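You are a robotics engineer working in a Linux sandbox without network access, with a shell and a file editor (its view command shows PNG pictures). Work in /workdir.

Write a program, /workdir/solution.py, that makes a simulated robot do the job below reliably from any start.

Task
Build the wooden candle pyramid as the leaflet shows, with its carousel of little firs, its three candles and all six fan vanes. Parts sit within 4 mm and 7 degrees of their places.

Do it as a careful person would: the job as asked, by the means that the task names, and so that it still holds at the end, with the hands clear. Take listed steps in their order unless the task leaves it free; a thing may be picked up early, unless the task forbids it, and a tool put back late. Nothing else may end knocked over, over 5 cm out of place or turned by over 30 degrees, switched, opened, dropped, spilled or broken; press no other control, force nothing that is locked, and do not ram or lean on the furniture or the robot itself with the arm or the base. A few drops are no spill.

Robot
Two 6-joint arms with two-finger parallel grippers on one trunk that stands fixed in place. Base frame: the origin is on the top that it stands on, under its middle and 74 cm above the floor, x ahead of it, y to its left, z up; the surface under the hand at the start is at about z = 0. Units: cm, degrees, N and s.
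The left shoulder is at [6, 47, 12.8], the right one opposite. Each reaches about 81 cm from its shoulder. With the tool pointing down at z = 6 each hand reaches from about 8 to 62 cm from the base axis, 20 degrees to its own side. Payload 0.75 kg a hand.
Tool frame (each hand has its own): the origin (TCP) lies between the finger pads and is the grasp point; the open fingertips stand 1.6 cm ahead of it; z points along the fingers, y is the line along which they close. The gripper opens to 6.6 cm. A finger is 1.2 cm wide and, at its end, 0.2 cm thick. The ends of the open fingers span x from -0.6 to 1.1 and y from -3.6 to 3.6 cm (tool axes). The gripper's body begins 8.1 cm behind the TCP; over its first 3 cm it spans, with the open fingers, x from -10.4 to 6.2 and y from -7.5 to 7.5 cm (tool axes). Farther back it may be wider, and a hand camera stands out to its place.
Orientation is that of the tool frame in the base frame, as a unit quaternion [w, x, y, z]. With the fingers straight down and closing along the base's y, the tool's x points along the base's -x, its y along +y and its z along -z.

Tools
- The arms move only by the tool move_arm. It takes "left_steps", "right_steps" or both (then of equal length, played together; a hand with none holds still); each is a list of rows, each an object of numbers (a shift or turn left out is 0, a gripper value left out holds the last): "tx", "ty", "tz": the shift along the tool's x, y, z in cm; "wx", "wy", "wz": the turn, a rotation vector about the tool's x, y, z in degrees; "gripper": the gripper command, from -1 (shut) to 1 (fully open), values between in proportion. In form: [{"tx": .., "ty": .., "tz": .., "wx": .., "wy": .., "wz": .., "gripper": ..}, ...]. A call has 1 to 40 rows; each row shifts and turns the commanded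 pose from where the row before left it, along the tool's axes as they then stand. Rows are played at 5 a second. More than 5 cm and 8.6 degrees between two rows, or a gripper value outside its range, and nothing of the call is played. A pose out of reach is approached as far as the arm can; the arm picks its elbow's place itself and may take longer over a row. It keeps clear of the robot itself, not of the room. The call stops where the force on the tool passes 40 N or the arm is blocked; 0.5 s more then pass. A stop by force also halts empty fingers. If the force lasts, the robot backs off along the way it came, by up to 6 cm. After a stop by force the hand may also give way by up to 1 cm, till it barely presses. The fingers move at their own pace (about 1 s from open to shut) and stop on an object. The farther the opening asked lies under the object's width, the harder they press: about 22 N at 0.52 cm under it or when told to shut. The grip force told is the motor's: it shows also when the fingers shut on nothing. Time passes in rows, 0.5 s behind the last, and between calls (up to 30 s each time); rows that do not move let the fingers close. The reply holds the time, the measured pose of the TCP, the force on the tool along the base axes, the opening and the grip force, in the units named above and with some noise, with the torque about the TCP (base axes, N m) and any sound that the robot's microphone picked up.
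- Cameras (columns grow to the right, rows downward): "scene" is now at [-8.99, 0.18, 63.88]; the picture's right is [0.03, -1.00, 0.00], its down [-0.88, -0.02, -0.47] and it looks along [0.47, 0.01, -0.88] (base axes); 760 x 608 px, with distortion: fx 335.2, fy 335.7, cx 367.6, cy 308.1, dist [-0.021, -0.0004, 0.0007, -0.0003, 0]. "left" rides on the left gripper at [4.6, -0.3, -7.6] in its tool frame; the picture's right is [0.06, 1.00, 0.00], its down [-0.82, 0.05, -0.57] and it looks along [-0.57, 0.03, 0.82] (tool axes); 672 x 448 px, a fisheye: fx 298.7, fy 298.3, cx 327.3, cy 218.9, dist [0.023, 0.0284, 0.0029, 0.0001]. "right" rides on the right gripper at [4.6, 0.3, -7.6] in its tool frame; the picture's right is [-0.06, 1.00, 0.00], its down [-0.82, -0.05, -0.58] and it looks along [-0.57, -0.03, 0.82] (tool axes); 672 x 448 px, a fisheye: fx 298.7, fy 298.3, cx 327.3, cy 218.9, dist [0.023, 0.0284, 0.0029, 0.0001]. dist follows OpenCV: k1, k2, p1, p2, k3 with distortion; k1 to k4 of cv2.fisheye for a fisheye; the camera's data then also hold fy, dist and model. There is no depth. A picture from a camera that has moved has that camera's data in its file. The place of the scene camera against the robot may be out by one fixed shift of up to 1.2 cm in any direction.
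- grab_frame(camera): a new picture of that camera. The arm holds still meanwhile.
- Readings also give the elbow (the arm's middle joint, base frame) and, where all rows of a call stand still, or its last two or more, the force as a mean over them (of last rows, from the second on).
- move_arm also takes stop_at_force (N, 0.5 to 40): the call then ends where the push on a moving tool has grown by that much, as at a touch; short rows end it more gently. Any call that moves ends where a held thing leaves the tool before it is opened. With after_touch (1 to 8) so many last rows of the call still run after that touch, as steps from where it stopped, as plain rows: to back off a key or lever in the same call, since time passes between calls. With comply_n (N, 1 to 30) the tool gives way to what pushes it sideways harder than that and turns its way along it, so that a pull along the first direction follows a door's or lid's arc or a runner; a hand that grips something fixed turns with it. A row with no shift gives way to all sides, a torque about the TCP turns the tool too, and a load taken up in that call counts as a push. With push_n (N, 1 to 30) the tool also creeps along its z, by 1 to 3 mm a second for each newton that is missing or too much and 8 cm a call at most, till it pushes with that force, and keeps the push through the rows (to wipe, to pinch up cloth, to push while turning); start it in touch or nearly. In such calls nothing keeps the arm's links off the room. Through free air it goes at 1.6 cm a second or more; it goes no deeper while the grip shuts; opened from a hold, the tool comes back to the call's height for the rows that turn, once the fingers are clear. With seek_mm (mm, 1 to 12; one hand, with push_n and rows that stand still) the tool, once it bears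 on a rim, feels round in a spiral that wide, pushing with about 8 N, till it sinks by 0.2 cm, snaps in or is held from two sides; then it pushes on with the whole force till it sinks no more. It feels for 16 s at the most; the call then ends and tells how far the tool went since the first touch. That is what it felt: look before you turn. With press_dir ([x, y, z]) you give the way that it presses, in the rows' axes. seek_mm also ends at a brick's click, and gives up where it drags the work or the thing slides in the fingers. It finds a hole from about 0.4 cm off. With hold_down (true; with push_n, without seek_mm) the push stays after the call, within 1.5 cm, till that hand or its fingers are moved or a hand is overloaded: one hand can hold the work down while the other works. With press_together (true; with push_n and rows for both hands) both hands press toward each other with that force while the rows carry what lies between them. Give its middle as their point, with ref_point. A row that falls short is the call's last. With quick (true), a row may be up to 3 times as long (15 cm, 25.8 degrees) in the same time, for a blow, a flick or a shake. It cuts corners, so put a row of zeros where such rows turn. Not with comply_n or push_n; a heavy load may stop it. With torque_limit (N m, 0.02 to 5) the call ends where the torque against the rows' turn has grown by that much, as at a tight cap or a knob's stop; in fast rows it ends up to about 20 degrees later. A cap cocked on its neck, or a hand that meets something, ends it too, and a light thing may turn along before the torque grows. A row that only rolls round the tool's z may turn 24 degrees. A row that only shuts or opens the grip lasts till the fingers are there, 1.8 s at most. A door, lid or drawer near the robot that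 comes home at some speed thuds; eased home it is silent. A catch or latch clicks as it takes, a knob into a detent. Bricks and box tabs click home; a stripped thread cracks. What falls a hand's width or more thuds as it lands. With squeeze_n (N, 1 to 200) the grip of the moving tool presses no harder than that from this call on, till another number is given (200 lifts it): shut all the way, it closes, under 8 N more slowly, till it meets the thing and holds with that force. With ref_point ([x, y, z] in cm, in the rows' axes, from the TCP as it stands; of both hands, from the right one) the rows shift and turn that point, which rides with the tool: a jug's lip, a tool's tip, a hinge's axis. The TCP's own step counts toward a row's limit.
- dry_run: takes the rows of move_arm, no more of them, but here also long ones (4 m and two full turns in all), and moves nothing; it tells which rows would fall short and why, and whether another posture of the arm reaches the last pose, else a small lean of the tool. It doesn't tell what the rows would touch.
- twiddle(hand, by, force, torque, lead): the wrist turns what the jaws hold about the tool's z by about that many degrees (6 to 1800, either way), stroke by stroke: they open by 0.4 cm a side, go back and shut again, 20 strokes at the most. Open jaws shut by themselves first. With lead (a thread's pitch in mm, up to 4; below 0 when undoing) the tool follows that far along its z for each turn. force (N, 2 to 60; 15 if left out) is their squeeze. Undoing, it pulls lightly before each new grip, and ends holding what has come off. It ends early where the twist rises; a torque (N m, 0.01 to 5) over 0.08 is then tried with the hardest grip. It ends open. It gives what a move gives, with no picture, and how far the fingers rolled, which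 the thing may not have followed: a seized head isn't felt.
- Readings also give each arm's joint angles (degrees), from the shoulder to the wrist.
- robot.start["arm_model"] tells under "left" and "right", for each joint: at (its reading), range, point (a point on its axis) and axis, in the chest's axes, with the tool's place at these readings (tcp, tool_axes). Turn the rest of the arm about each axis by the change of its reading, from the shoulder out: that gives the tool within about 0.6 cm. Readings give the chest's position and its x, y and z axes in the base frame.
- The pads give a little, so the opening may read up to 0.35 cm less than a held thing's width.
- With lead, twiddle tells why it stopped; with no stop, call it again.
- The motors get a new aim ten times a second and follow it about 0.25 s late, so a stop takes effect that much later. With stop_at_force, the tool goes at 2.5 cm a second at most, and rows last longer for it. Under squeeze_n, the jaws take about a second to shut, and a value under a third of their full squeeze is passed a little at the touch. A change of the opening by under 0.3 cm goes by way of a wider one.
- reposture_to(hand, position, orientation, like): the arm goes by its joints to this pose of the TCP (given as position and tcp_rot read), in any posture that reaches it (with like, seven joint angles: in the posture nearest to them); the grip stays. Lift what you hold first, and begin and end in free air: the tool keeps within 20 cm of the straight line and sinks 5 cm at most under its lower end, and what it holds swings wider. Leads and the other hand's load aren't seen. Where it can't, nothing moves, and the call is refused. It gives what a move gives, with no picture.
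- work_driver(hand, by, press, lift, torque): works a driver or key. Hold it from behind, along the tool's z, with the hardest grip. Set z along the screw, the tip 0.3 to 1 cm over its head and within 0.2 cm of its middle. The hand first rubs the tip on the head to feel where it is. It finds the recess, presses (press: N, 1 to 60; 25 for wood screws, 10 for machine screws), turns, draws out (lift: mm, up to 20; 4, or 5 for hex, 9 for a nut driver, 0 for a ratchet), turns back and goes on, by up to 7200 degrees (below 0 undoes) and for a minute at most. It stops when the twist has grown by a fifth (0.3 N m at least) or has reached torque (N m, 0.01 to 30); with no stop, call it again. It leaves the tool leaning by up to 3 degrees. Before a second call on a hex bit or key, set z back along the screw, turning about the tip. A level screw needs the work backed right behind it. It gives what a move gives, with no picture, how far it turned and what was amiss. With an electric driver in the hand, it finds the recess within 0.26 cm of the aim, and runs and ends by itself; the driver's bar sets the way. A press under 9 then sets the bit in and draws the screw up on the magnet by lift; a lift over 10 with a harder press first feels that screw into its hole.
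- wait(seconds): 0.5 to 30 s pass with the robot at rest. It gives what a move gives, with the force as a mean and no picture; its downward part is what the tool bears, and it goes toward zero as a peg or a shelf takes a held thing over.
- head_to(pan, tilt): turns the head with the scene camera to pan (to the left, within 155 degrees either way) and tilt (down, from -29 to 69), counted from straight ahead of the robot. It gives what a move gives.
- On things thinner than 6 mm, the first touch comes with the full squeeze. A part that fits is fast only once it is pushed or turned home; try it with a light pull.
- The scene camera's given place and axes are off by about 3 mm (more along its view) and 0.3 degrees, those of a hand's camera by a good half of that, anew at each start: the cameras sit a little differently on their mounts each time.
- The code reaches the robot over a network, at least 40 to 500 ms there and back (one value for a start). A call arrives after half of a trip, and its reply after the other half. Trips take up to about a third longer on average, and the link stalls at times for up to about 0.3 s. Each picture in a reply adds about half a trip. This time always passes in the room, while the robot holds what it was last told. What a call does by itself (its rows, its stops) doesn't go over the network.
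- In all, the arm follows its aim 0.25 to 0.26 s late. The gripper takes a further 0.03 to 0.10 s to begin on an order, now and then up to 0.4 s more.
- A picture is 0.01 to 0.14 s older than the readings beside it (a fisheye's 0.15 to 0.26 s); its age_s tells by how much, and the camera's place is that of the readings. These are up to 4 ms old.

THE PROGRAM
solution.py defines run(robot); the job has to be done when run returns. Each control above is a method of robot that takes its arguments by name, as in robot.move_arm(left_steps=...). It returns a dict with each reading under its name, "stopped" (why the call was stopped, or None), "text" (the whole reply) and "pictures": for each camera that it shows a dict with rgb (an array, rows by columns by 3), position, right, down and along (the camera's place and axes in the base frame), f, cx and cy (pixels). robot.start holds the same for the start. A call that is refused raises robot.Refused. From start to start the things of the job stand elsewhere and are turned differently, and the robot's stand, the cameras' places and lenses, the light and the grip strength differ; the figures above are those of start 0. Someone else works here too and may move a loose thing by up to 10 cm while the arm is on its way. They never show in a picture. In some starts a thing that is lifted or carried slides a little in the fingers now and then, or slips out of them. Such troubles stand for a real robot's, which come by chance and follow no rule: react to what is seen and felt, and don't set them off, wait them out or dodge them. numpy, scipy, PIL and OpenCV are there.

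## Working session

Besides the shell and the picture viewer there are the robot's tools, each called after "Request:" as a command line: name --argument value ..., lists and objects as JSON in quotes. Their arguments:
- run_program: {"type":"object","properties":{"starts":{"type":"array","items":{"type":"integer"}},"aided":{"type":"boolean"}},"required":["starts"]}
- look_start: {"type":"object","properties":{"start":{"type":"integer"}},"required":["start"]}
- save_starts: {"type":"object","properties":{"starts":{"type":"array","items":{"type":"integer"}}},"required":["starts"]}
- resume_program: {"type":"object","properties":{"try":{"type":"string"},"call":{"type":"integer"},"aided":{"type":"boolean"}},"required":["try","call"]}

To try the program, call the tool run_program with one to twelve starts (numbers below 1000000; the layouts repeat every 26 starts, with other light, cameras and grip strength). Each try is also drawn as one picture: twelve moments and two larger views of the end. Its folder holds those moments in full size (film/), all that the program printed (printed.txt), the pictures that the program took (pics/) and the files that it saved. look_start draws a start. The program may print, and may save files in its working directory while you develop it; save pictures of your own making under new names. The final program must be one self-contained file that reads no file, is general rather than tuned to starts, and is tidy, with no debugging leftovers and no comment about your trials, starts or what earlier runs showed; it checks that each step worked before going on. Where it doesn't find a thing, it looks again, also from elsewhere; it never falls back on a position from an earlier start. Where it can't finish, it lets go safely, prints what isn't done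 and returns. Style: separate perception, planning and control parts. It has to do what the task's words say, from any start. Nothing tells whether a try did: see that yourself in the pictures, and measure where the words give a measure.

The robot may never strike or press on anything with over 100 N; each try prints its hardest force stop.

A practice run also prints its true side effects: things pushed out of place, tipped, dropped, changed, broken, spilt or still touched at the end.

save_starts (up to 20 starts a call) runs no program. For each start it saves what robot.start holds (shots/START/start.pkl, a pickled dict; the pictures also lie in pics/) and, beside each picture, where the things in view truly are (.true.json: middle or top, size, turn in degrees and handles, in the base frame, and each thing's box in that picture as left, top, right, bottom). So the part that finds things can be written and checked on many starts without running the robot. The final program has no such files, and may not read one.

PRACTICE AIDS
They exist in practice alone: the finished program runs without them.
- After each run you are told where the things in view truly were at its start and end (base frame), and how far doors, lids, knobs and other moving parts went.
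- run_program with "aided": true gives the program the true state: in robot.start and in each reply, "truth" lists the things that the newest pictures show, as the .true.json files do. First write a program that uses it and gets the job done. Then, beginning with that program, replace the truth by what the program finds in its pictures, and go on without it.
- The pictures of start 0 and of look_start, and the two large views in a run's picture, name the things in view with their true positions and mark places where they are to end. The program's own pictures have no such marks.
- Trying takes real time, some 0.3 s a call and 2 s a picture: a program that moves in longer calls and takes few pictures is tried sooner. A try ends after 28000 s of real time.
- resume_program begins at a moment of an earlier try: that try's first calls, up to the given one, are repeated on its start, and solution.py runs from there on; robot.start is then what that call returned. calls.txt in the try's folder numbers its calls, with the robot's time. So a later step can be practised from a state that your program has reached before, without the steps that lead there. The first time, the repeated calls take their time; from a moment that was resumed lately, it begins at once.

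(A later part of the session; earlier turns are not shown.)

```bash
            links += arm.kin.offsets + [arm.mount]
            sights += [(view, arm) for view in views if arm.mount in view.chain][:2]
        fit(sights, links + [self.head_error], (4, 3, 2))
        for arm in self.arms:
            arm.kin.adopt_offsets()
        for thing in self.landmarks():
            thing.link.mean = thing.link.pose

    def find_spin(self, views, rotor):
        """Turn the disc or the hub to where its holes and its parts are seen."""
        riders = {thing.socket: thing for thing in self.world.on(rotor)}
        here = nearest_twin(rotor.host.pose @ rotor.socket.pose, rotor.pose, ROUND)
        angles = np.arange(-180, 180, 2.0)
        places = np.array([here @ turn(angle * Z) for angle in angles])
        scores = -np.abs(angles) / 150
        for view in views:
            search = Search(view)
            for socket in rotor.kind.sockets:
                mark, paint = ((socket.kind.grips[1].frame[:3, 3], socket.kind.paint)
                               if socket in riders else (socket.travel * Z, HOLE))
                pixels = view.project((places @ socket.pose @ pose(mark))[:, :3, 3])
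                column, row = np.clip(pixels.round().astype(int), 0, view.size - 1).T
                scores += search.match(paint)[row, column] * view.inside(pixels)
        best = places[np.argmax(np.convolve(scores, np.hanning(7), 'same'))]
        rotor.link.pose = rotor.link.mean = inverse(rotor.host.pose) @ best

    def find_hold(self, view, part):
        """Fit a held part to its hand's view, also if it has slid or turned in the fingers."""
        link, start, results = part.link, part.link.pose, []
        for swivel in [0 * Y] + [sign * v for v in (5 * Y, 11 * Y, 18 * Y, 28 * Y) for sign in (-1, 1)]:
            link.pose = link.mean = pivot(part.kind.grips[0].pad, swivel) @ start
            capture([(view, part)], [link], 16)
            fit([(view, part)], [link], (7, 4, 2))
            results.append((support([(view, part)]) - 0.003 * np.abs(swivel).max(), link.pose))
            if results[-1][0] > 0.55:
                break
        link.pose = link.mean = max(results, key=lambda result: result[0])[1]

    def measure(self, views, things, reach=10):
        """Refine the poses of things, of what bears them and of the cameras; gives the supports.

        The first view is that of the hand which holds a thing, if any does.
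        """
        family = [member for thing in things for member in lineage(thing)]
        family = list(dict.fromkeys(family + self.world.on(*filter(turns, family))))
        resting = [thing for thing in family if thing.host not in self.arms]
        loose = [thing.link for thing in things if not thing.host and thing.kind is not BASE]
        for view in views * bool(resting):
            capture([(view, thing) for thing in resting], [view.trim] + loose, reach)
            fit([(view, thing) for thing in resting], [view.trim] + loose, (5, 3))
        for thing in family:
            if turns(thing):
                self.find_spin(views, thing)
            elif thing not in resting:
                self.find_hold(views[0], thing)
        fit(list(product(views, family)),
            [thing.link for thing in family] + [view.trim for view in views], (5, 3, 2))
        for thing in set(family) & set(self.world.on(None)):
            thing.link.mean = thing.link.pose
        return [support([(view, thing) for view in views]) for thing in things]

    def confirm(self, view, thing):
        """Find a thing again in a view, in whatever way and place it now lies there."""
        self.measure([view], [thing], 14 if view.fisheye else 5)
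        del view.things[thing]
        search = Search(view)
        score = search.judge(thing, search.evidence(thing.kind))
        if not thing.socket and score < 1.35:
            for other in search.find(thing.kind):
                del view.things[other]
                if search.scores[other] > score:
                    score = search.scores[other]
                    thing.put(nearest_twin(other.pose, thing.pose, thing.kind.symmetry), other.spread)
        view.add(thing)
        if score > 0.6:
            self.measure([view], [thing], 4)
        return score > 0.6 or bool(thing.socket) and support([(view, thing)]) > SEEN
E
sed -i 's/    def __init__(self, picture, chain):/    def __init__(self, picture, chain, trim=None):/; s/^        self.chain = chain$/        self.chain, self.trim = chain, trim     # the trim is the link that is this picture'"'"'s own/' src/30_view.py
cat > src/60_arm.py <<'E'
# ======================================================================================
# Control 1: one arm
# ======================================================================================

JOINT_NUDGE = np.array([0.4, 0.4, 0.4, 1.0, 1.0, 1.0])      # the least turn that a joint repeats well


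class Setback(Exception):
    """A step did not work out and has to be planned anew."""


class Arm:
    """One arm: what it reads, what it was last told, and its ways of moving."""

    halo = 0.12

    def __init__(self, robot, side, readings):
        self.robot, self.side, self.readings = robot, side, readings
        start = robot.start
        self.kin = Kinematics(start['arm_model'][side], start['chest position'])
        self.trim = Link(np.eye(4), TRIM_SPREAD)
        self.aim = self.read
        self.mount = Link(inverse(self.read) @ camera_pose(start['pictures'][side]),
                          (0.25, 0.25, 0.25, 0.35, 0.35, 0.35))

    @property
    def read(self):
        axes = Rotation.from_quat(np.roll(self.readings[self.side + '_tcp_rot'], -1)).as_matrix()
        return pose(self.readings[self.side + '_position'], axes)

    @property
    def width(self):
        return self.readings[self.side + '_gripper_width']

    @property
    def joints(self):
        return self.kin.solve(self.pose)

    @property
    def chain(self):
        return self.kin.chain(self.kin.solve(self.read)) + [self.trim]

    @property
    def pose(self):
        return chain_pose(self.chain)

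    @property
    def shape(self):
        return hand_shape(round(self.width, 2))

    def readings_for(self, joints):
        """What the joints would read with the hand truly in this posture."""
        return self.kin.solve(self.kin.forward(joints) @ inverse(self.trim.pose)) - self.kin.bias

    def lag(self, joints):
        """By how much friction holds each joint back; the shoulder's grows with the reach."""
        reach = np.linalg.norm((self.kin.forward(joints)[:3, 3] - self.kin.shoulder)[:2])
        return np.array([0.25, 0.08 + 0.012 * reach, 0.45, 0.25, 0.22, 0.35])

    def send(self, aims, width=None):
        """Play one row for each aim, or more where a step is too long."""
        rows = []
        for aim in aims:
            step = step_between(self.aim, aim)
            pieces = int(max(np.linalg.norm(step[:3]) / 4.95, np.linalg.norm(step[3:]) / 8.5)) + 1
            for left in range(pieces, 0, -1):
                step = step_between(self.aim, aim) / left
                self.aim = nudged(self.aim, step)
                rows.append(dict(zip(('tx', 'ty', 'tz', 'wx', 'wy', 'wz'), step.round(5).tolist())))
        if width is not None:
            rows[len(rows) // 3]['gripper'] = float(np.clip(2 * width / OPEN - 1, -1, 1))
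        for first in range(0, len(rows), 40):
            reply = self.robot.move_arm(**{self.side + '_steps': rows[first:first + 40]})
            self.readings.update(reply)
            if reply['stopped']:
                self.aim = self.read
                raise Setback(reply['stopped'])

    def follow(self, path, width=None, free=True):
        """Lead the joints along a path of true angles, each aimed ahead by what friction takes.

        In free air, the error that remains is made up for in the moves that follow.
        """
        here = self.kin.solve(self.read)
        lead = np.clip((self.kin.solve(self.aim) - here) / self.lag(here), -1, 1)
        aims = []
        for joints in map(self.readings_for, path):
            lead = np.clip(lead + 5 * (joints - here) / JOINT_NUDGE, -1, 1)
            aims.append(self.kin.forward(joints + lead * self.lag(joints)))
            here = joints
        self.send(aims, width)
        if free:
            miss = here - self.kin.solve(self.read)
            self.aim = self.kin.forward(self.kin.solve(self.aim) - miss + np.clip(0.3 * miss, -0.2, 0.2))

    def line(self, goal, pace=1.0, start=None):
        """The path of a straight move, at so many cm a row."""
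        start = self.pose if start is None else start
        step = step_between(start, goal)
        count = int(max(np.linalg.norm(step[:3]), np.linalg.norm(step[3:]) / 5) / pace) + 1
        return [self.kin.solve(nudged(start, step * i / count)) for i in range(1, count + 1)]

    def travel(self, waypoints, width=None):
        """Swing by the joints through waypoints, easing in and out at each."""
        path, here = [], self.joints
        for joints in waypoints:
            cruise = max(int(np.ceil(duration(self.kin, here, joints) - 1.3)), 0)
            shares = np.cumsum([0.5] + [1] * cruise + [0.6, 0.2])
            path += [here + (joints - here) * share for share in shares / shares[-1]]
            here = joints
        self.trim = Link(np.eye(4), TRIM_SPREAD)
        self.follow(path + [here], width)
        miss = step_between(self.pose, self.kin.forward(here))
        if np.linalg.norm(miss[:3]) > 2.5 or np.linalg.norm(miss[3:]) > 6:
            raise Setback(f'the {self.side} arm did not get there')

    def reach(self, goal, width=None, within=0.15):
        """Move straight to a pose nearby, and once more if friction left the hand off it."""
        for _ in range(2):
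            self.follow(self.line(goal) + [self.kin.solve(goal)], width)
            if np.linalg.norm(goal[:3, 3] - self.pose[:3, 3]) < within:
                break

    def settle(self, goal, point, within, rounds=3):
        """Bring a point of the hand exactly over where it is at a goal pose, ready to go down.

        Joints that stick come to rest alike after like moves, so the same short approach is
        repeated with the last error taken off.
        """
        target = self.kin.solve(goal)
        ahead = self.kin.solve(shifted(goal, -Z)) - target
        run_up = np.where(ahead < 0, -1, 1) * np.maximum(JOINT_NUDGE, 0.4 * np.abs(ahead))
        for _ in range(rounds):
            self.follow(self.line(self.kin.forward(target - run_up))
                        + [target - share * run_up for share in (1, 0.5, 0)])
            miss = apply(goal, point) - apply(self.pose, point)
            if np.hypot(*miss[:2]) < within and abs(miss[2]) < 0.25:
                break
        return miss

    def shut(self):
        self.send([self.aim], 0)

    def let_go(self, width):
        """Stop pressing on anything, and then open to this width."""
        self.send([self.read] * 3, width)
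E
python3 - <<'E'
p='/workdir/src/50_plan.py'; s=open(p).read()
s=s.replace('''SPINS = np.arange(0, 360, 10)
PITCHES = np.array([-50, -40, -30, -20, -10, 0, 10, 20, 30, 38, 45, 51, 56])
''','''PITCHES = (-90, -70, -50, -40, -30, -20, -10, 0, 10, 20, 30, 38, 45, 51, 56, 70, 90, 110)
RELAY_COST = 9.0        # of laying a part down in between, against the costs of moves
''')
s=s.replace('''        gaps = self.gaps(arm_points(self.arm, joints, width), most + 0.5)
        tips = hand_probes(round(width, 1))[1]
''','''        gaps = self.gaps(arm_points(self.arm, joints, width), most + 0.5)
        tips = len(FINGER_TIPS)
''')
s=s.replace('''    """Points on the hand, dense at the fingertips, and how many of them are on the tips."""''','''    """Points on the hand, beginning with the dense ones on the fingertips."""''')
s=s.replace("coarse[coarse[:, 2] <= -1.5]]), len(tips)","coarse[coarse[:, 2] <= -1.5]])").replace("hand_probes(round(width, 1))[0]","hand_probes(round(width, 1))")
s=s.replace("np.minimum(points[:, 2], most))","np.minimum(points[:, 2] + 0.15, most))")
i=s.index('def approach_width'); j=s.index('    def vantages')
s=s[:i]+'''def parting_width(width):
    """The opening with which the fingers leave a part of this width."""
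    return min(width + 0.8, OPEN)


def approach_width(width):
    return min(width + 1.1, OPEN)


def viewing_width(width):
    return min(width + 3.0, OPEN)


class Holds:
    """Ways to hold a kind of part. Each is a row of hand poses that its symmetry makes alike."""

    def __init__(self, kind, grasps, widths, costs):
        self.grasps = kind.twins @ np.array(grasps)[:, None]
        self.widths, self.costs = widths, np.array(costs)


@lru_cache(maxsize=None)
def holds_of(kind):
    rows = []
    for grip in kind.grips:
        for pitch, spin in product(PITCHES, grip.spins):
            grasp = grip.frame @ turn(spin * Z) @ turn((180 - pitch) * Y) @ pose(-grip.pad)
            body = apply(inverse(grasp), kind.cloud)
            if not hand_shape(grip.width).holds(body[body[:, 2] < -1.5], 0.15).any():
                rows.append((grasp, grip.width, grip.cost + 0.5 * ((pitch - grip.pitch) / 50) ** 2))
    return Holds(kind, *zip(*rows))


class End:
    """One end of a move: a part's pose there, and what each hold of it costs one arm.

    The costs begin with the arm's strain; the crowding is added only where it is asked for.
    """

    def __init__(self, space, holds, where, host=None, socket=None, cost=0.0, picking=False):
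        self.space, self.holds, self.where, self.picking = space, holds, where, picking
        self.host, self.socket = host, socket
        self.rise = (socket.travel if socket else 0) + HOVER
        self.hands = hands = where @ holds.grasps
        self.costs = np.full(hands.shape[:2], np.inf)
        down = hands[..., 2, 2] < 0.1
        self.costs[down] = cost + hands[down][:, 2, 1] ** 2 + np.maximum.reduce([
            space.arm.kin.strain(stop[down])
            for stop in (hands, backed(hands), pose(self.rise * Z) @ hands)])
        self.checked = np.zeros(self.costs.shape, bool)

    def hand(self, hold):
        return self.hands[hold, self.costs[hold].argmin()]

    def final(self, hold):
        """Whether the cheapest hand pose of a hold has its crowding in; else it gets it now."""
        index = hold, self.costs[hold].argmin()
        if self.checked[index] or np.isinf(self.costs[index]):
            return True
        hand, width = self.hands[index], self.holds.widths[hold]
        passing = approach_width(width) if self.picking else parting_width(width)
        stops = [(hand, passing), (backed(hand, 1.5), passing),
                 (backed(hand), viewing_width(width) if self.picking else passing)]
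        stops += [(shifted(hand, z * Z), width) for z in np.arange(self.rise, 0.5, -3)]
        self.costs[index] += self.space.crowding(stops)
        self.checked[index] = True
        return False


class Move:
    """Taking a part with one hand at a start, unless it is held, and setting it down at a goal."""

    def __init__(self, part, ends, hold, cost):
        self.part, self.ends, self.cost = part, ends, cost
        self.start, self.goal = ends[0], ends[-1]
        self.arm, self.width = self.goal.space.arm, self.goal.holds.widths[hold]
        self.hands = [end.hand(hold) for end in ends]


def least_costs(stages):
    """For each hold, a lower bound of the cost of passing one end out of each stage."""
    return stages[0][0].holds.costs + sum(
        np.min([end.costs.min(1) for end in ends], axis=0) for ends in stages)


def cheapest(part, *stages):
    """The cheapest move through one end out of each stage; None if there is none."""
    while True:
        costs = least_costs(stages)
        hold = costs.argmin()
        if np.isinf(costs[hold]):
            return None
        chosen = [min(ends, key=lambda end: end.costs[hold].min()) for ends in stages]
        if all(end.final(hold) for end in chosen):
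            return Move(part, chosen, hold, costs[hold])


def best(moves):
    return min(filter(None, moves), key=lambda move: move.cost, default=None)


def laid_down(kind):
    """How a part rests when it is laid down, and the (pose, cost) from which it gets there."""
    if kind is VANE:
        return kind.rests[0], [
            (pose(height * Z, rot(pitch * Y) @ rot(roll * X)), cost) for roll, pitch, height, cost in (
                (-31, 9.3, 0.3, 0), (-5, 6.5, 0.2, 0), (-55, 2, 0.4, 0.5), (-118, -9.5, 3.5, 4))]
    rest = kind.rests[-1 if kind is FIR else 0]
    return rest, [(shifted(rest, 0.1 * Z), 0)]


class Planner:
    def __init__(self, arms, world):
        self.arms, self.world = arms, world

    def space(self, arm, without=(), extra=()):
        return Space(self.world, self.arms, arm, without, extra)

    def starts(self, arm, part):
        """The ends at which an arm may take a part. A lying vane rights itself in the fingers."""
        space, holds = self.space(arm, [part, *self.arms]), holds_of(part.kind)
        cants = (0, 14, 28, -14, -28) if part.kind is VANE and not part.socket else (0,)
        ends = [End(space, holds, part.pose @ pivot(2 * Z, cant * X), part.host, part.socket,
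                    (cant / 25) ** 2, picking=True) for cant in cants]
        for end in ends:
            swings = np.abs(arm.kin.solve(backed(end.hands)) - arm.joints).max(-1)
            end.costs += 0.3 * np.minimum(swings / 15, 1) + swings / 500
        return ends

    def goals(self, arm, kind, holds):
        """For each vacant socket, the ends at which an arm may set a kind of part into it."""
        space, ends = self.space(arm, self.arms), []
        for host, socket in self.world.vacancies(kind):
            home = host.pose @ socket.pose
            if socket.turns:
                home = nearest_twin(home, turn(socket.kind.symmetry / 2 * Z), ROUND)
            ends.append([End(space, holds, home @ turn(spin * Z), host, socket, abs(spin) / 20)
                         for spin in (range(-60, 60, 10) if socket.turns else (0,))])
        return ends

    def next_move(self, kind, parts=None):
        """The best move for one of these parts, leaving the others the sockets that they need."""
        spare = self.world.spare(kind)
        goals = {arm: self.goals(arm, kind, holds_of(kind)) for arm in self.arms}
        starts = {(arm, part): self.starts(arm, part) for arm in self.arms for part in spare}
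        table = [[best(cheapest(part, starts[arm, part], goals[arm][i]) for arm in self.arms)
                  for i in range(len(self.world.vacancies(kind)))] for part in spare]
        pairs = linear_sum_assignment([[move.cost if move else RELAY_COST for move in row]
                                       for row in table])
        parts = parts or spare
        return (best(table[i][j] for i, j in zip(*pairs) if spare[i] in parts)
                or next(filter(None, (self.relay(part, starts, goals) for part in parts)), None))

    def free_spots(self, part, count=120):
        """Places and headings on the table, spread evenly, where a part has room to lie."""
        rest = laid_down(part.kind)[0]
        others = np.vstack([thing.cloud for thing in self.world.things
                            if thing is not part and thing.kind is not MAT])
        tree = cKDTree(others[:, :2])
        outline = apply(rest, part.kind.cloud[::len(part.kind.cloud) // 25] - part.shape.middle)
        outline -= rest[:3, 3]
        spots = [pose((x, y, 0), rot((yaw + 7 * x + 3 * y) * Z))
                 for x, y, yaw in product(range(8, 52, 3), range(-30, 52, 3), range(0, 360, 45))]
        spots = [spot @ pose(-apply(rest, part.shape.middle) * (1, 1, 0)) for spot in spots
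                 if tree.query(apply(spot, outline)[:, :2])[0].min() > 2.8]
        order = np.random.default_rng(0).permutation(len(spots))
        middle = [i for i in order if abs(spots[i][1, 3]) < 16][:count // 2]
        return [spots[i] for i in dict.fromkeys([*middle, *order])][:count]

    def relay(self, part, starts, goals):
        """A move that lays a part down where and how it can be taken on to its socket."""
        kind = part.kind
        rest, releases = laid_down(kind)
        spaces = {arm: self.space(arm, [part, *self.arms]) for arm in self.arms}
        if part.host in self.arms:
            firsts = [(part.host, self.present_hold(part), [])]
        else:
            firsts = [(arm, holds_of(kind), [starts[arm, part]]) for arm in self.arms
                      if cheapest(part, starts[arm, part])]
        options = []
        for spot in self.free_spots(part) if firsts else ():
            there = [stages + [[End(spaces[arm], holds, spot @ where, cost=cost)
                                for where, cost in releases]] for arm, holds, stages in firsts]
            onward = [[[End(spaces[arm], holds_of(kind), spot @ rest, picking=True)],
                       sum(goals[arm], [])] for arm in self.arms]
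            options.append((there, onward))

        def bound(legs):
            return sum(min(least_costs(stages).min() for stages in leg) for leg in legs)

        found = []
        while options and len(found) < 4:
            options.sort(key=bound)
            legs = options.pop(0)
            if np.isinf(bound(legs)):
                break
            moves = [best(cheapest(part, *stages) for stages in leg) for leg in legs]
            if all(moves):
                moves[0].cost += 2 * moves[1].cost
                found.append(moves[0])
        return best(found)

    def present_hold(self, part):
        return Holds(part.kind, [inverse(part.link.pose)], [part.host.width + 0.1], [0])

    def delivery(self, part):
        """The move that sets a held part down: in a socket, or else on the table."""
        sockets = sum(self.goals(part.host, part.kind, self.present_hold(part)), [])
        for end in sockets:
            end.costs += 3 * (end.socket is not part.meant_for)
        goals = {arm: self.goals(arm, part.kind, holds_of(part.kind)) for arm in self.arms}
        return cheapest(part, sockets) or self.relay(part, {}, goals)

'''+s[j:]
i=s.index('    def watch_pose')
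s=s[:i]+'''    def watch_pose(self, helper, move):
        """Where the idle hand is out of a move's way and sees its end from another side."""
        worker, part, goal = move.arm, move.part, move.goal
        busy = [arm_points(worker, worker.kin.solve(stop), OPEN)
                for end, hand in zip(move.ends, move.hands)
                for stop in (hand, backed(hand), shifted(hand, (end.rise + 4) * Z))]
        space = self.space(helper, [worker], busy)
        hovering, working = shifted(goal.where, goal.rise * Z), shifted(move.hands[-1], goal.rise * Z)
        target, cloud = hovering[:3, 3] - HOVER * Z, part.kind.cloud
        spots = np.vstack([apply(hovering, cloud[np.argsort(np.linalg.norm(cloud, axis=1))[:240:12]]),
                           [target + polar(1, a, 0.1) for a in range(0, 360, 20)]])
        screens = [(thing.shape, inverse(thing.pose)) for thing in self.world.things
                   if thing is not part and thing.kind is not MAT]
        screens.append((hand_shape(round(move.width, 1)), inverse(working)))
        busy_ray = unit(target - apply(working, worker.mount.pose[:3, 3]))
        vantages = self.vantages(helper, target, (18, 23, 29, 36), (25, 42, 58))
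        options = []
        for cost, hand in vantages * bool(goal.socket) + [(-0.5, helper.pose)]:
            eye = apply(hand, helper.mount.pose[:3, 3])
            if not goal.socket or angle_between(hand[:3, :3] @ GAZE, target - eye) < 14:
                hidden = np.any([shape.hides(apply(back, eye), apply(back, spots)) for shape, back
                                 in screens + [(hand_shape(OPEN), inverse(hand))]], axis=0)
                in_line = unit((target - eye)[:2]) @ busy_ray[:2]
                options.append((0.5 * cost + 2 * hidden.mean() + 1.2 * in_line ** 2
                                + (unit(target - eye) @ busy_ray) ** 2
                                + np.linalg.norm(target - eye) / 25, hand))
        for _, hand in sorted(options, key=lambda option: option[0]):
            if min(space.clearance(helper.kin.solve(hand), OPEN, 4)) > 3:
                return hand
        return None
'''
s=s.replace("distance * unit((-0.26, 0, 1)))","distance * GAZE)").replace("OPEN = 6.6\n","OPEN = 6.6\nGAZE = unit((-0.26, 0, 1))      # where a hand's camera sees past its fingers, in the tool's axes\n")
open(p,'w').write(s)
p='/workdir/src/00_head.py'; s=open(p).read(); s=s.replace("from scipy.spatial import Conv","from scipy.optimize import linear_sum_assignment\nfrom scipy.spatial import Conv"); open(p,'w').write(s)
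p='/workdir/src/35_search.py'; s=open(p).read(); s=s.replace("    halo = 0.05\n","    halo = 0.05\n    meant_for = None        # the socket that it was picked up for\n"); open(p,'w').write(s)
E
cat > dev/t20.py <<'E'
from load import *
KINDS={k.name:k for k in (*LEAFLET,*RACKS,BASE,MAT,SURROUNDINGS)}
class R: pass
def setup(s):
    r=R(); r.start=pickle.load(open(f'/workdir/shots/{s}/start.pkl','rb')); rd=dict(r.start); arms=[Arm(r,'left',rd),Arm(r,'right',rd)]; w=World()
    for a,y in zip(arms,(42,-36)): put(a,pose((25,y,27),rot(heading((19,y-a.kin.shoulder[1]))*Z)@rot(180*Y)))
    for n,p,h,k in pickle.load(open(f'/tmp/layout{s}.pkl','rb')):
        host=w.of(KINDS[h])[0] if h else None
        w.things.append(Thing(KINDS[n],p,ON_TABLE,host,host.kind.sockets[k] if k is not None else None))
    t=json.load(open(glob.glob(f'/workdir/shots/{s}/pics/*scene*.true.json')[0])); t=t['things'] if isinstance(t,dict) else t
    if not w.of(HUB): w.things.append(Thing(HUB,pose([*t[4]['centre'][:2],0])))
    return arms,w
def put(a,p):
    a.readings[a.side+'_position']=p[:3,3]; a.readings[a.side+'_tcp_rot']=np.roll(Rotation.from_matrix(p[:3,:3]).as_quat(),1)
def one(s):
    arms,w=setup(s); P=Planner(arms,w); out=[]; t0=time.time()
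    for k in LEAFLET:
        o=k.name[:3]+':'; n=0
        while w.spare(k):
            m=P.next_move(k); n+=1
            if m and n<14:
                p=m.part; g=m.goal
                if g.socket: p.put(g.where,g.socket.spread,g.host,g.socket)
                else:
                    rest,rel=laid_down(k); spot=[g.where@inverse(x) for x,_ in rel]; spot=max(spot,key=lambda x:x[2,2]); p.put(spot@rest,ON_TABLE)
                o+='%s%s%s%s '%('' if g.socket else 'R%s'%p.middle[:2].astype(int),m.arm.side[0],{.45:'t',1.17:'b',1.11:'s'}[m.width] if k is VANE else '',' %.1f'%m.cost if m.cost>3.5 else '')
            else:
                p=w.spare(k)[0]; o+='NONE%s '%p.middle[:2].astype(int); h,so=w.vacancies(k)[0]; p.put(h.pose@so.pose,so.spread,h,so)
        if k in (FIR,VANE) or 'R' in o or 'NONE' in o or '.' in o: out.append(o)
    print(s,w.of(BASE)[0].middle[:2].astype(int),''.join(out),'%ds'%(time.time()-t0),flush=True)
if __name__=='__main__':
  from multiprocessing import Pool
  Pool(2).map(one,list(map(int,sys.argv[1:])) or range(26),1)
E
cd dev; export OMP_NUM_THREADS=1; python3 t18.py | sort -n | cut -c1-150; timeout 400 python3 t20.py 0 1 2 5 8 13
```

```text
0 ['fir[47.6, 0.9] d2.4 tilt 103/0', 'vane:5', 'candle~0.20']
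1 ['spindle[42.7, -12.7] d0.8 tilt 0/1', 'candle~0.55', 'pillar rack~0.67', 'spindle~-0.39']
2 []
3 ['candle~0.44', 'pillar rack~0.78']
4 ['pillar rack~0.81']
5 ['vane[66.3, 38.2] d1.3 tilt 32/32', 'candle~0.18', 'vane~0.77']
6 []
7 ['candle~0.19']
8 ['candle~0.18', 'pillar rack~0.76']
9 ['hub:0', 'pillar rack~0.52', 'spindle~0.02']
10 ['vane:5', 'candle~0.25', 'pillar rack~0.82']
11 ['vane:5', 'candle~0.05']
12 ['candle~0.17']
13 ['candle~0.40', 'spindle~0.18']
14 ['candle~0.18']
15 ['candle~0.21', 'pillar rack~0.83', 'vane~0.72']
16 ['fir[29.3, 16.3] d1.6 tilt 36/63', 'hub:0', 'vane:5', 'pillar rack~0.92', 'pillar~0.26', 'spindle~0.02']
17 ['vane:5', 'candle~0.52', 'candle~0.21']
18 ['fir[26.1, 25.6] d1.6 tilt 103/36', 'candle~0.16', 'pillar rack~0.93', 'spindle~0.47']
19 ['pillar rack~0.89']
20 ['candle~0.21', 'pillar rack~0.84', 'spindle~0.19', 'vane~0.76']
21 ['fir[59.1, 36.1] d33.1 tilt 0/0', 'fir:2', 'hub:0', 'vane~0.95', 'candle~0.22', 'pillar rack~0.92']
22 ['candle~0.20', 'vane~0.73']
23 ['candle~0.47', 'candle~0.15']
24 ['fir[18.8, 21.7] d0.5 tilt 74/103', 'hub:0', 'vane:5', 'candle~0.11']
25 []
1 [33  5] fir:l r l van:lb lb lb lb lb lb  29s
0 [34  6] fir:l r R[32 48]l 13.4 l 6.0 van:lb lb lb lb lb  32s
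2 [36  5] fir:r l l van:lb lb lb lb lb lb  25s
5 [41  6] fir:r l r van:lb lb lb rb lb lb  25s
8 [36  4] fir:l r l van:lb lb lb lb lb lb 3.9  29s
13 [32  3] fir:l l r van:lb lb lb lb lb lb 3.6  33s
```

```bash
cd /workdir; wc -l src/*; cat src/00_head.py src/10_geometry.py src/12_kinematics.py
```

```text
   12 src/00_head.py
  111 src/10_geometry.py
   75 src/12_kinematics.py
   46 src/15_paint.py
  153 src/20_shape.py
  233 src/25_parts.py
  240 src/30_view.py
  256 src/35_search.py
  207 src/40_world.py
  386 src/50_plan.py
  146 src/60_arm.py
  140 src/70_job.py
 2005 total
"""Builds the wooden candle pyramid with two arms, in the order of its leaflet."""

from functools import lru_cache
from itertools import combinations, product

import cv2
import numpy as np
from scipy.linalg import block_diag
from scipy.ndimage import maximum_filter1d
from scipy.optimize import linear_sum_assignment
from scipy.spatial import ConvexHull, cKDTree
from scipy.spatial.transform import Rotation
# ======================================================================================
# Geometry: poses are 4 x 4 matrices, lengths are in cm and angles in degrees
# ======================================================================================

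X, Y, Z = np.eye(3)
RAD = np.pi / 180


def unit(v):
    v = np.asarray(v, float)
    return v / np.maximum(np.linalg.norm(v, axis=-1, keepdims=True), 1e-12)


def rot(vector):
    """The rotation matrix of a rotation vector."""
    return cv2.Rodrigues(np.asarray(vector, float) * RAD)[0]


def rotvec(matrix):
    return Rotation.from_matrix(matrix).as_rotvec() / RAD


def pose(place=(0, 0, 0), axes=None):
    result = np.eye(4)
    result[:3, 3] = place
    if axes is not None:
        result[:3, :3] = axes
    return result


def turn(vector):
    return pose(axes=rot(vector))


def pivot(point, vector):
    """A turn about an axis through a point."""
    return pose(point, rot(vector)) @ pose(-np.asarray(point))


def inverse(t):
    return pose(-t[:3, :3].T @ t[:3, 3], t[:3, :3].T)


def apply(t, points):
    return np.asarray(points, float) @ t[:3, :3].T + t[:3, 3]


def shifted(t, shift):
    """The pose moved along the outer frame's axes."""
    return pose(t[:3, 3] + shift, t[:3, :3])


def nudged(t, step):
    """The pose after a step (shift, rotation vector) given in its own axes."""
    return t @ pose(step[:3], rot(step[3:]))


def step_between(a, b):
    """The step that nudges pose a to pose b."""
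    d = inverse(a) @ b
    return np.r_[d[:3, 3], rotvec(d[:3, :3])]


def angle_between(a, b):
    return np.arccos(np.clip(unit(a) @ unit(b), -1, 1)) / RAD


def swing(a, b):
    """The smallest rotation that takes direction a to direction b."""
    return rot(unit(np.cross(a, b)) * angle_between(a, b))


def heading(v):
    return np.arctan2(v[1], v[0]) / RAD


def wrap(angle, period=360):
    return (angle + period / 2) % period - period / 2


def polar(radius, angle, z=0.0):
    return np.array([radius * np.cos(angle * RAD), radius * np.sin(angle * RAD), z])


def nearest_twin(goal, near, symmetry):
    """Of the poses that differ from a goal by a symmetry about z, the one nearest to another."""
    spin = heading(goal[:3, :3].T @ swing(near[:3, 2], goal[:3, 2]) @ near[:3, 0])
    return goal @ turn((spin - (wrap(spin, symmetry) if symmetry else 0)) * Z)


class Link:
    """An uncertain relative pose. Chains of links place the cameras and the things."""

    def __init__(self, value, spread=None):
        self.pose = self.mean = value
        self.info = None
        if spread is not None:
            self.expect(value, spread)

    def expect(self, value, spread):
        """Start from this pose, believed to within spread (six sigmas or a covariance)."""
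        spread = np.asarray(spread, float)
        self.pose = self.mean = value
        self.info = np.diag(spread ** -2.0) if spread.ndim == 1 else np.linalg.inv(spread)


def chain_pose(chain):
    result = np.eye(4)
    for link in chain:
        result = result @ link.pose
    return result


class Kinematics:
    """The joints of one arm, with the offsets by which their readings are out.

    Joint angles here are: azimuth, upper arm from upright, elbow bend, forearm roll,
    wrist bend, hand roll. "Read" poses are what the motors tell; "true" poses are
    where the hand really is.
    """

    AXES = (Z, Y, Y, Z, Y, Z)
    OFFSET_SPREAD = (1.0, 1.0, 1.5, 3.0, 3.0, 3.0)
    LOWEST = np.array([-170, -60, 12, -110, 14, -168])
    HIGHEST = np.array([170, 76, 152, 110, 121, 168])

    def __init__(self, model, chest):
        points = np.array(model['point'], float)
        self.shoulder = np.asarray(chest, float) + points[1]
        self.upper = np.linalg.norm(points[3] - points[1])
        self.fore = np.linalg.norm(points[5] - points[3])
        self.hand = np.linalg.norm(model['tcp'] - points[5])
        self.offsets = [Link(np.eye(4), np.r_[[0.005] * 3, 0.01 + spread * axis])
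                        for axis, spread in zip(self.AXES, self.OFFSET_SPREAD)]
        self.bias = np.zeros(6)

    def adopt_offsets(self):
        """Take over the fitted offsets for the conversions between read and true."""
        self.bias = np.array([rotvec(link.pose[:3, :3]) @ axis
                              for link, axis in zip(self.offsets, self.AXES)])
        for link, axis, angle in zip(self.offsets, self.AXES, self.bias):
            link.pose = turn(axis * angle)

    def stages(self, joints):
        places = (self.shoulder, 0 * Z, self.upper * Z, self.fore * Z, 0 * Z, self.hand * Z)
        return [pose(place, rot(axis * angle))
                for place, axis, angle in zip(places, self.AXES, joints)]

    def forward(self, joints):
        return np.linalg.multi_dot(self.stages(joints))

    def chain(self, joints):
        """Links from the room to the true hand at these joint readings."""
        return [link for stage, offset in zip(self.stages(joints), self.offsets)
                for link in (Link(stage), offset)]

    def solve(self, hands):
        """The joint angles for one or many hand poses; out of reach, the elbow is straight."""
        wrist = hands[..., :3, 3] - self.hand * hands[..., :3, 2] - self.shoulder
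        span = np.linalg.norm(wrist, axis=-1)
        azimuth, lean = np.arctan2(wrist[..., 1], wrist[..., 0]), np.arccos(wrist[..., 2] / span)
        first, second = (np.arccos(np.clip((a * a + span ** 2 - b * b) / (2 * a * span), -1, 1))
                         for a, b in ((self.upper, self.fore), (self.fore, self.upper)))
        across = np.stack([-np.sin(azimuth), np.cos(azimuth), 0 * azimuth], -1)
        slope = (lean + second)[..., None]
        along = np.sin(slope) * np.cross(across, Z) + np.cos(slope) * Z
        rest = np.stack([np.cross(across, along), across, along], -2) @ hands[..., :3, :3]
        return np.stack([azimuth, lean - first, first + second,
                         np.arctan2(rest[..., 1, 2], rest[..., 0, 2]),
                         np.arccos(np.clip(rest[..., 2, 2], -1, 1)),
                         np.arctan2(rest[..., 2, 1], -rest[..., 2, 0])], -1) / RAD

    def slack(self, joints):
        """By how many degrees these true joint angles stay inside the limits."""
        return np.minimum(joints - self.bias - self.LOWEST, self.HIGHEST - joints + self.bias).min(-1)

    def limited(self, joints):
        return np.clip(joints, self.LOWEST + self.bias + 2, self.HIGHEST + self.bias - 2)

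    def strain(self, hands):
        """A cost for awkward hand poses, infinite for those out of reach."""
        joints = self.solve(hands)
        slack = self.slack(joints)
        cost = (np.clip(1 - slack / 22, 0, 1) ** 2 + 0.3 * (joints[..., 3] / 90) ** 2
                + 0.2 * (joints[..., 5] / 170) ** 2)
        return np.where(slack > 0, cost, np.inf)
```

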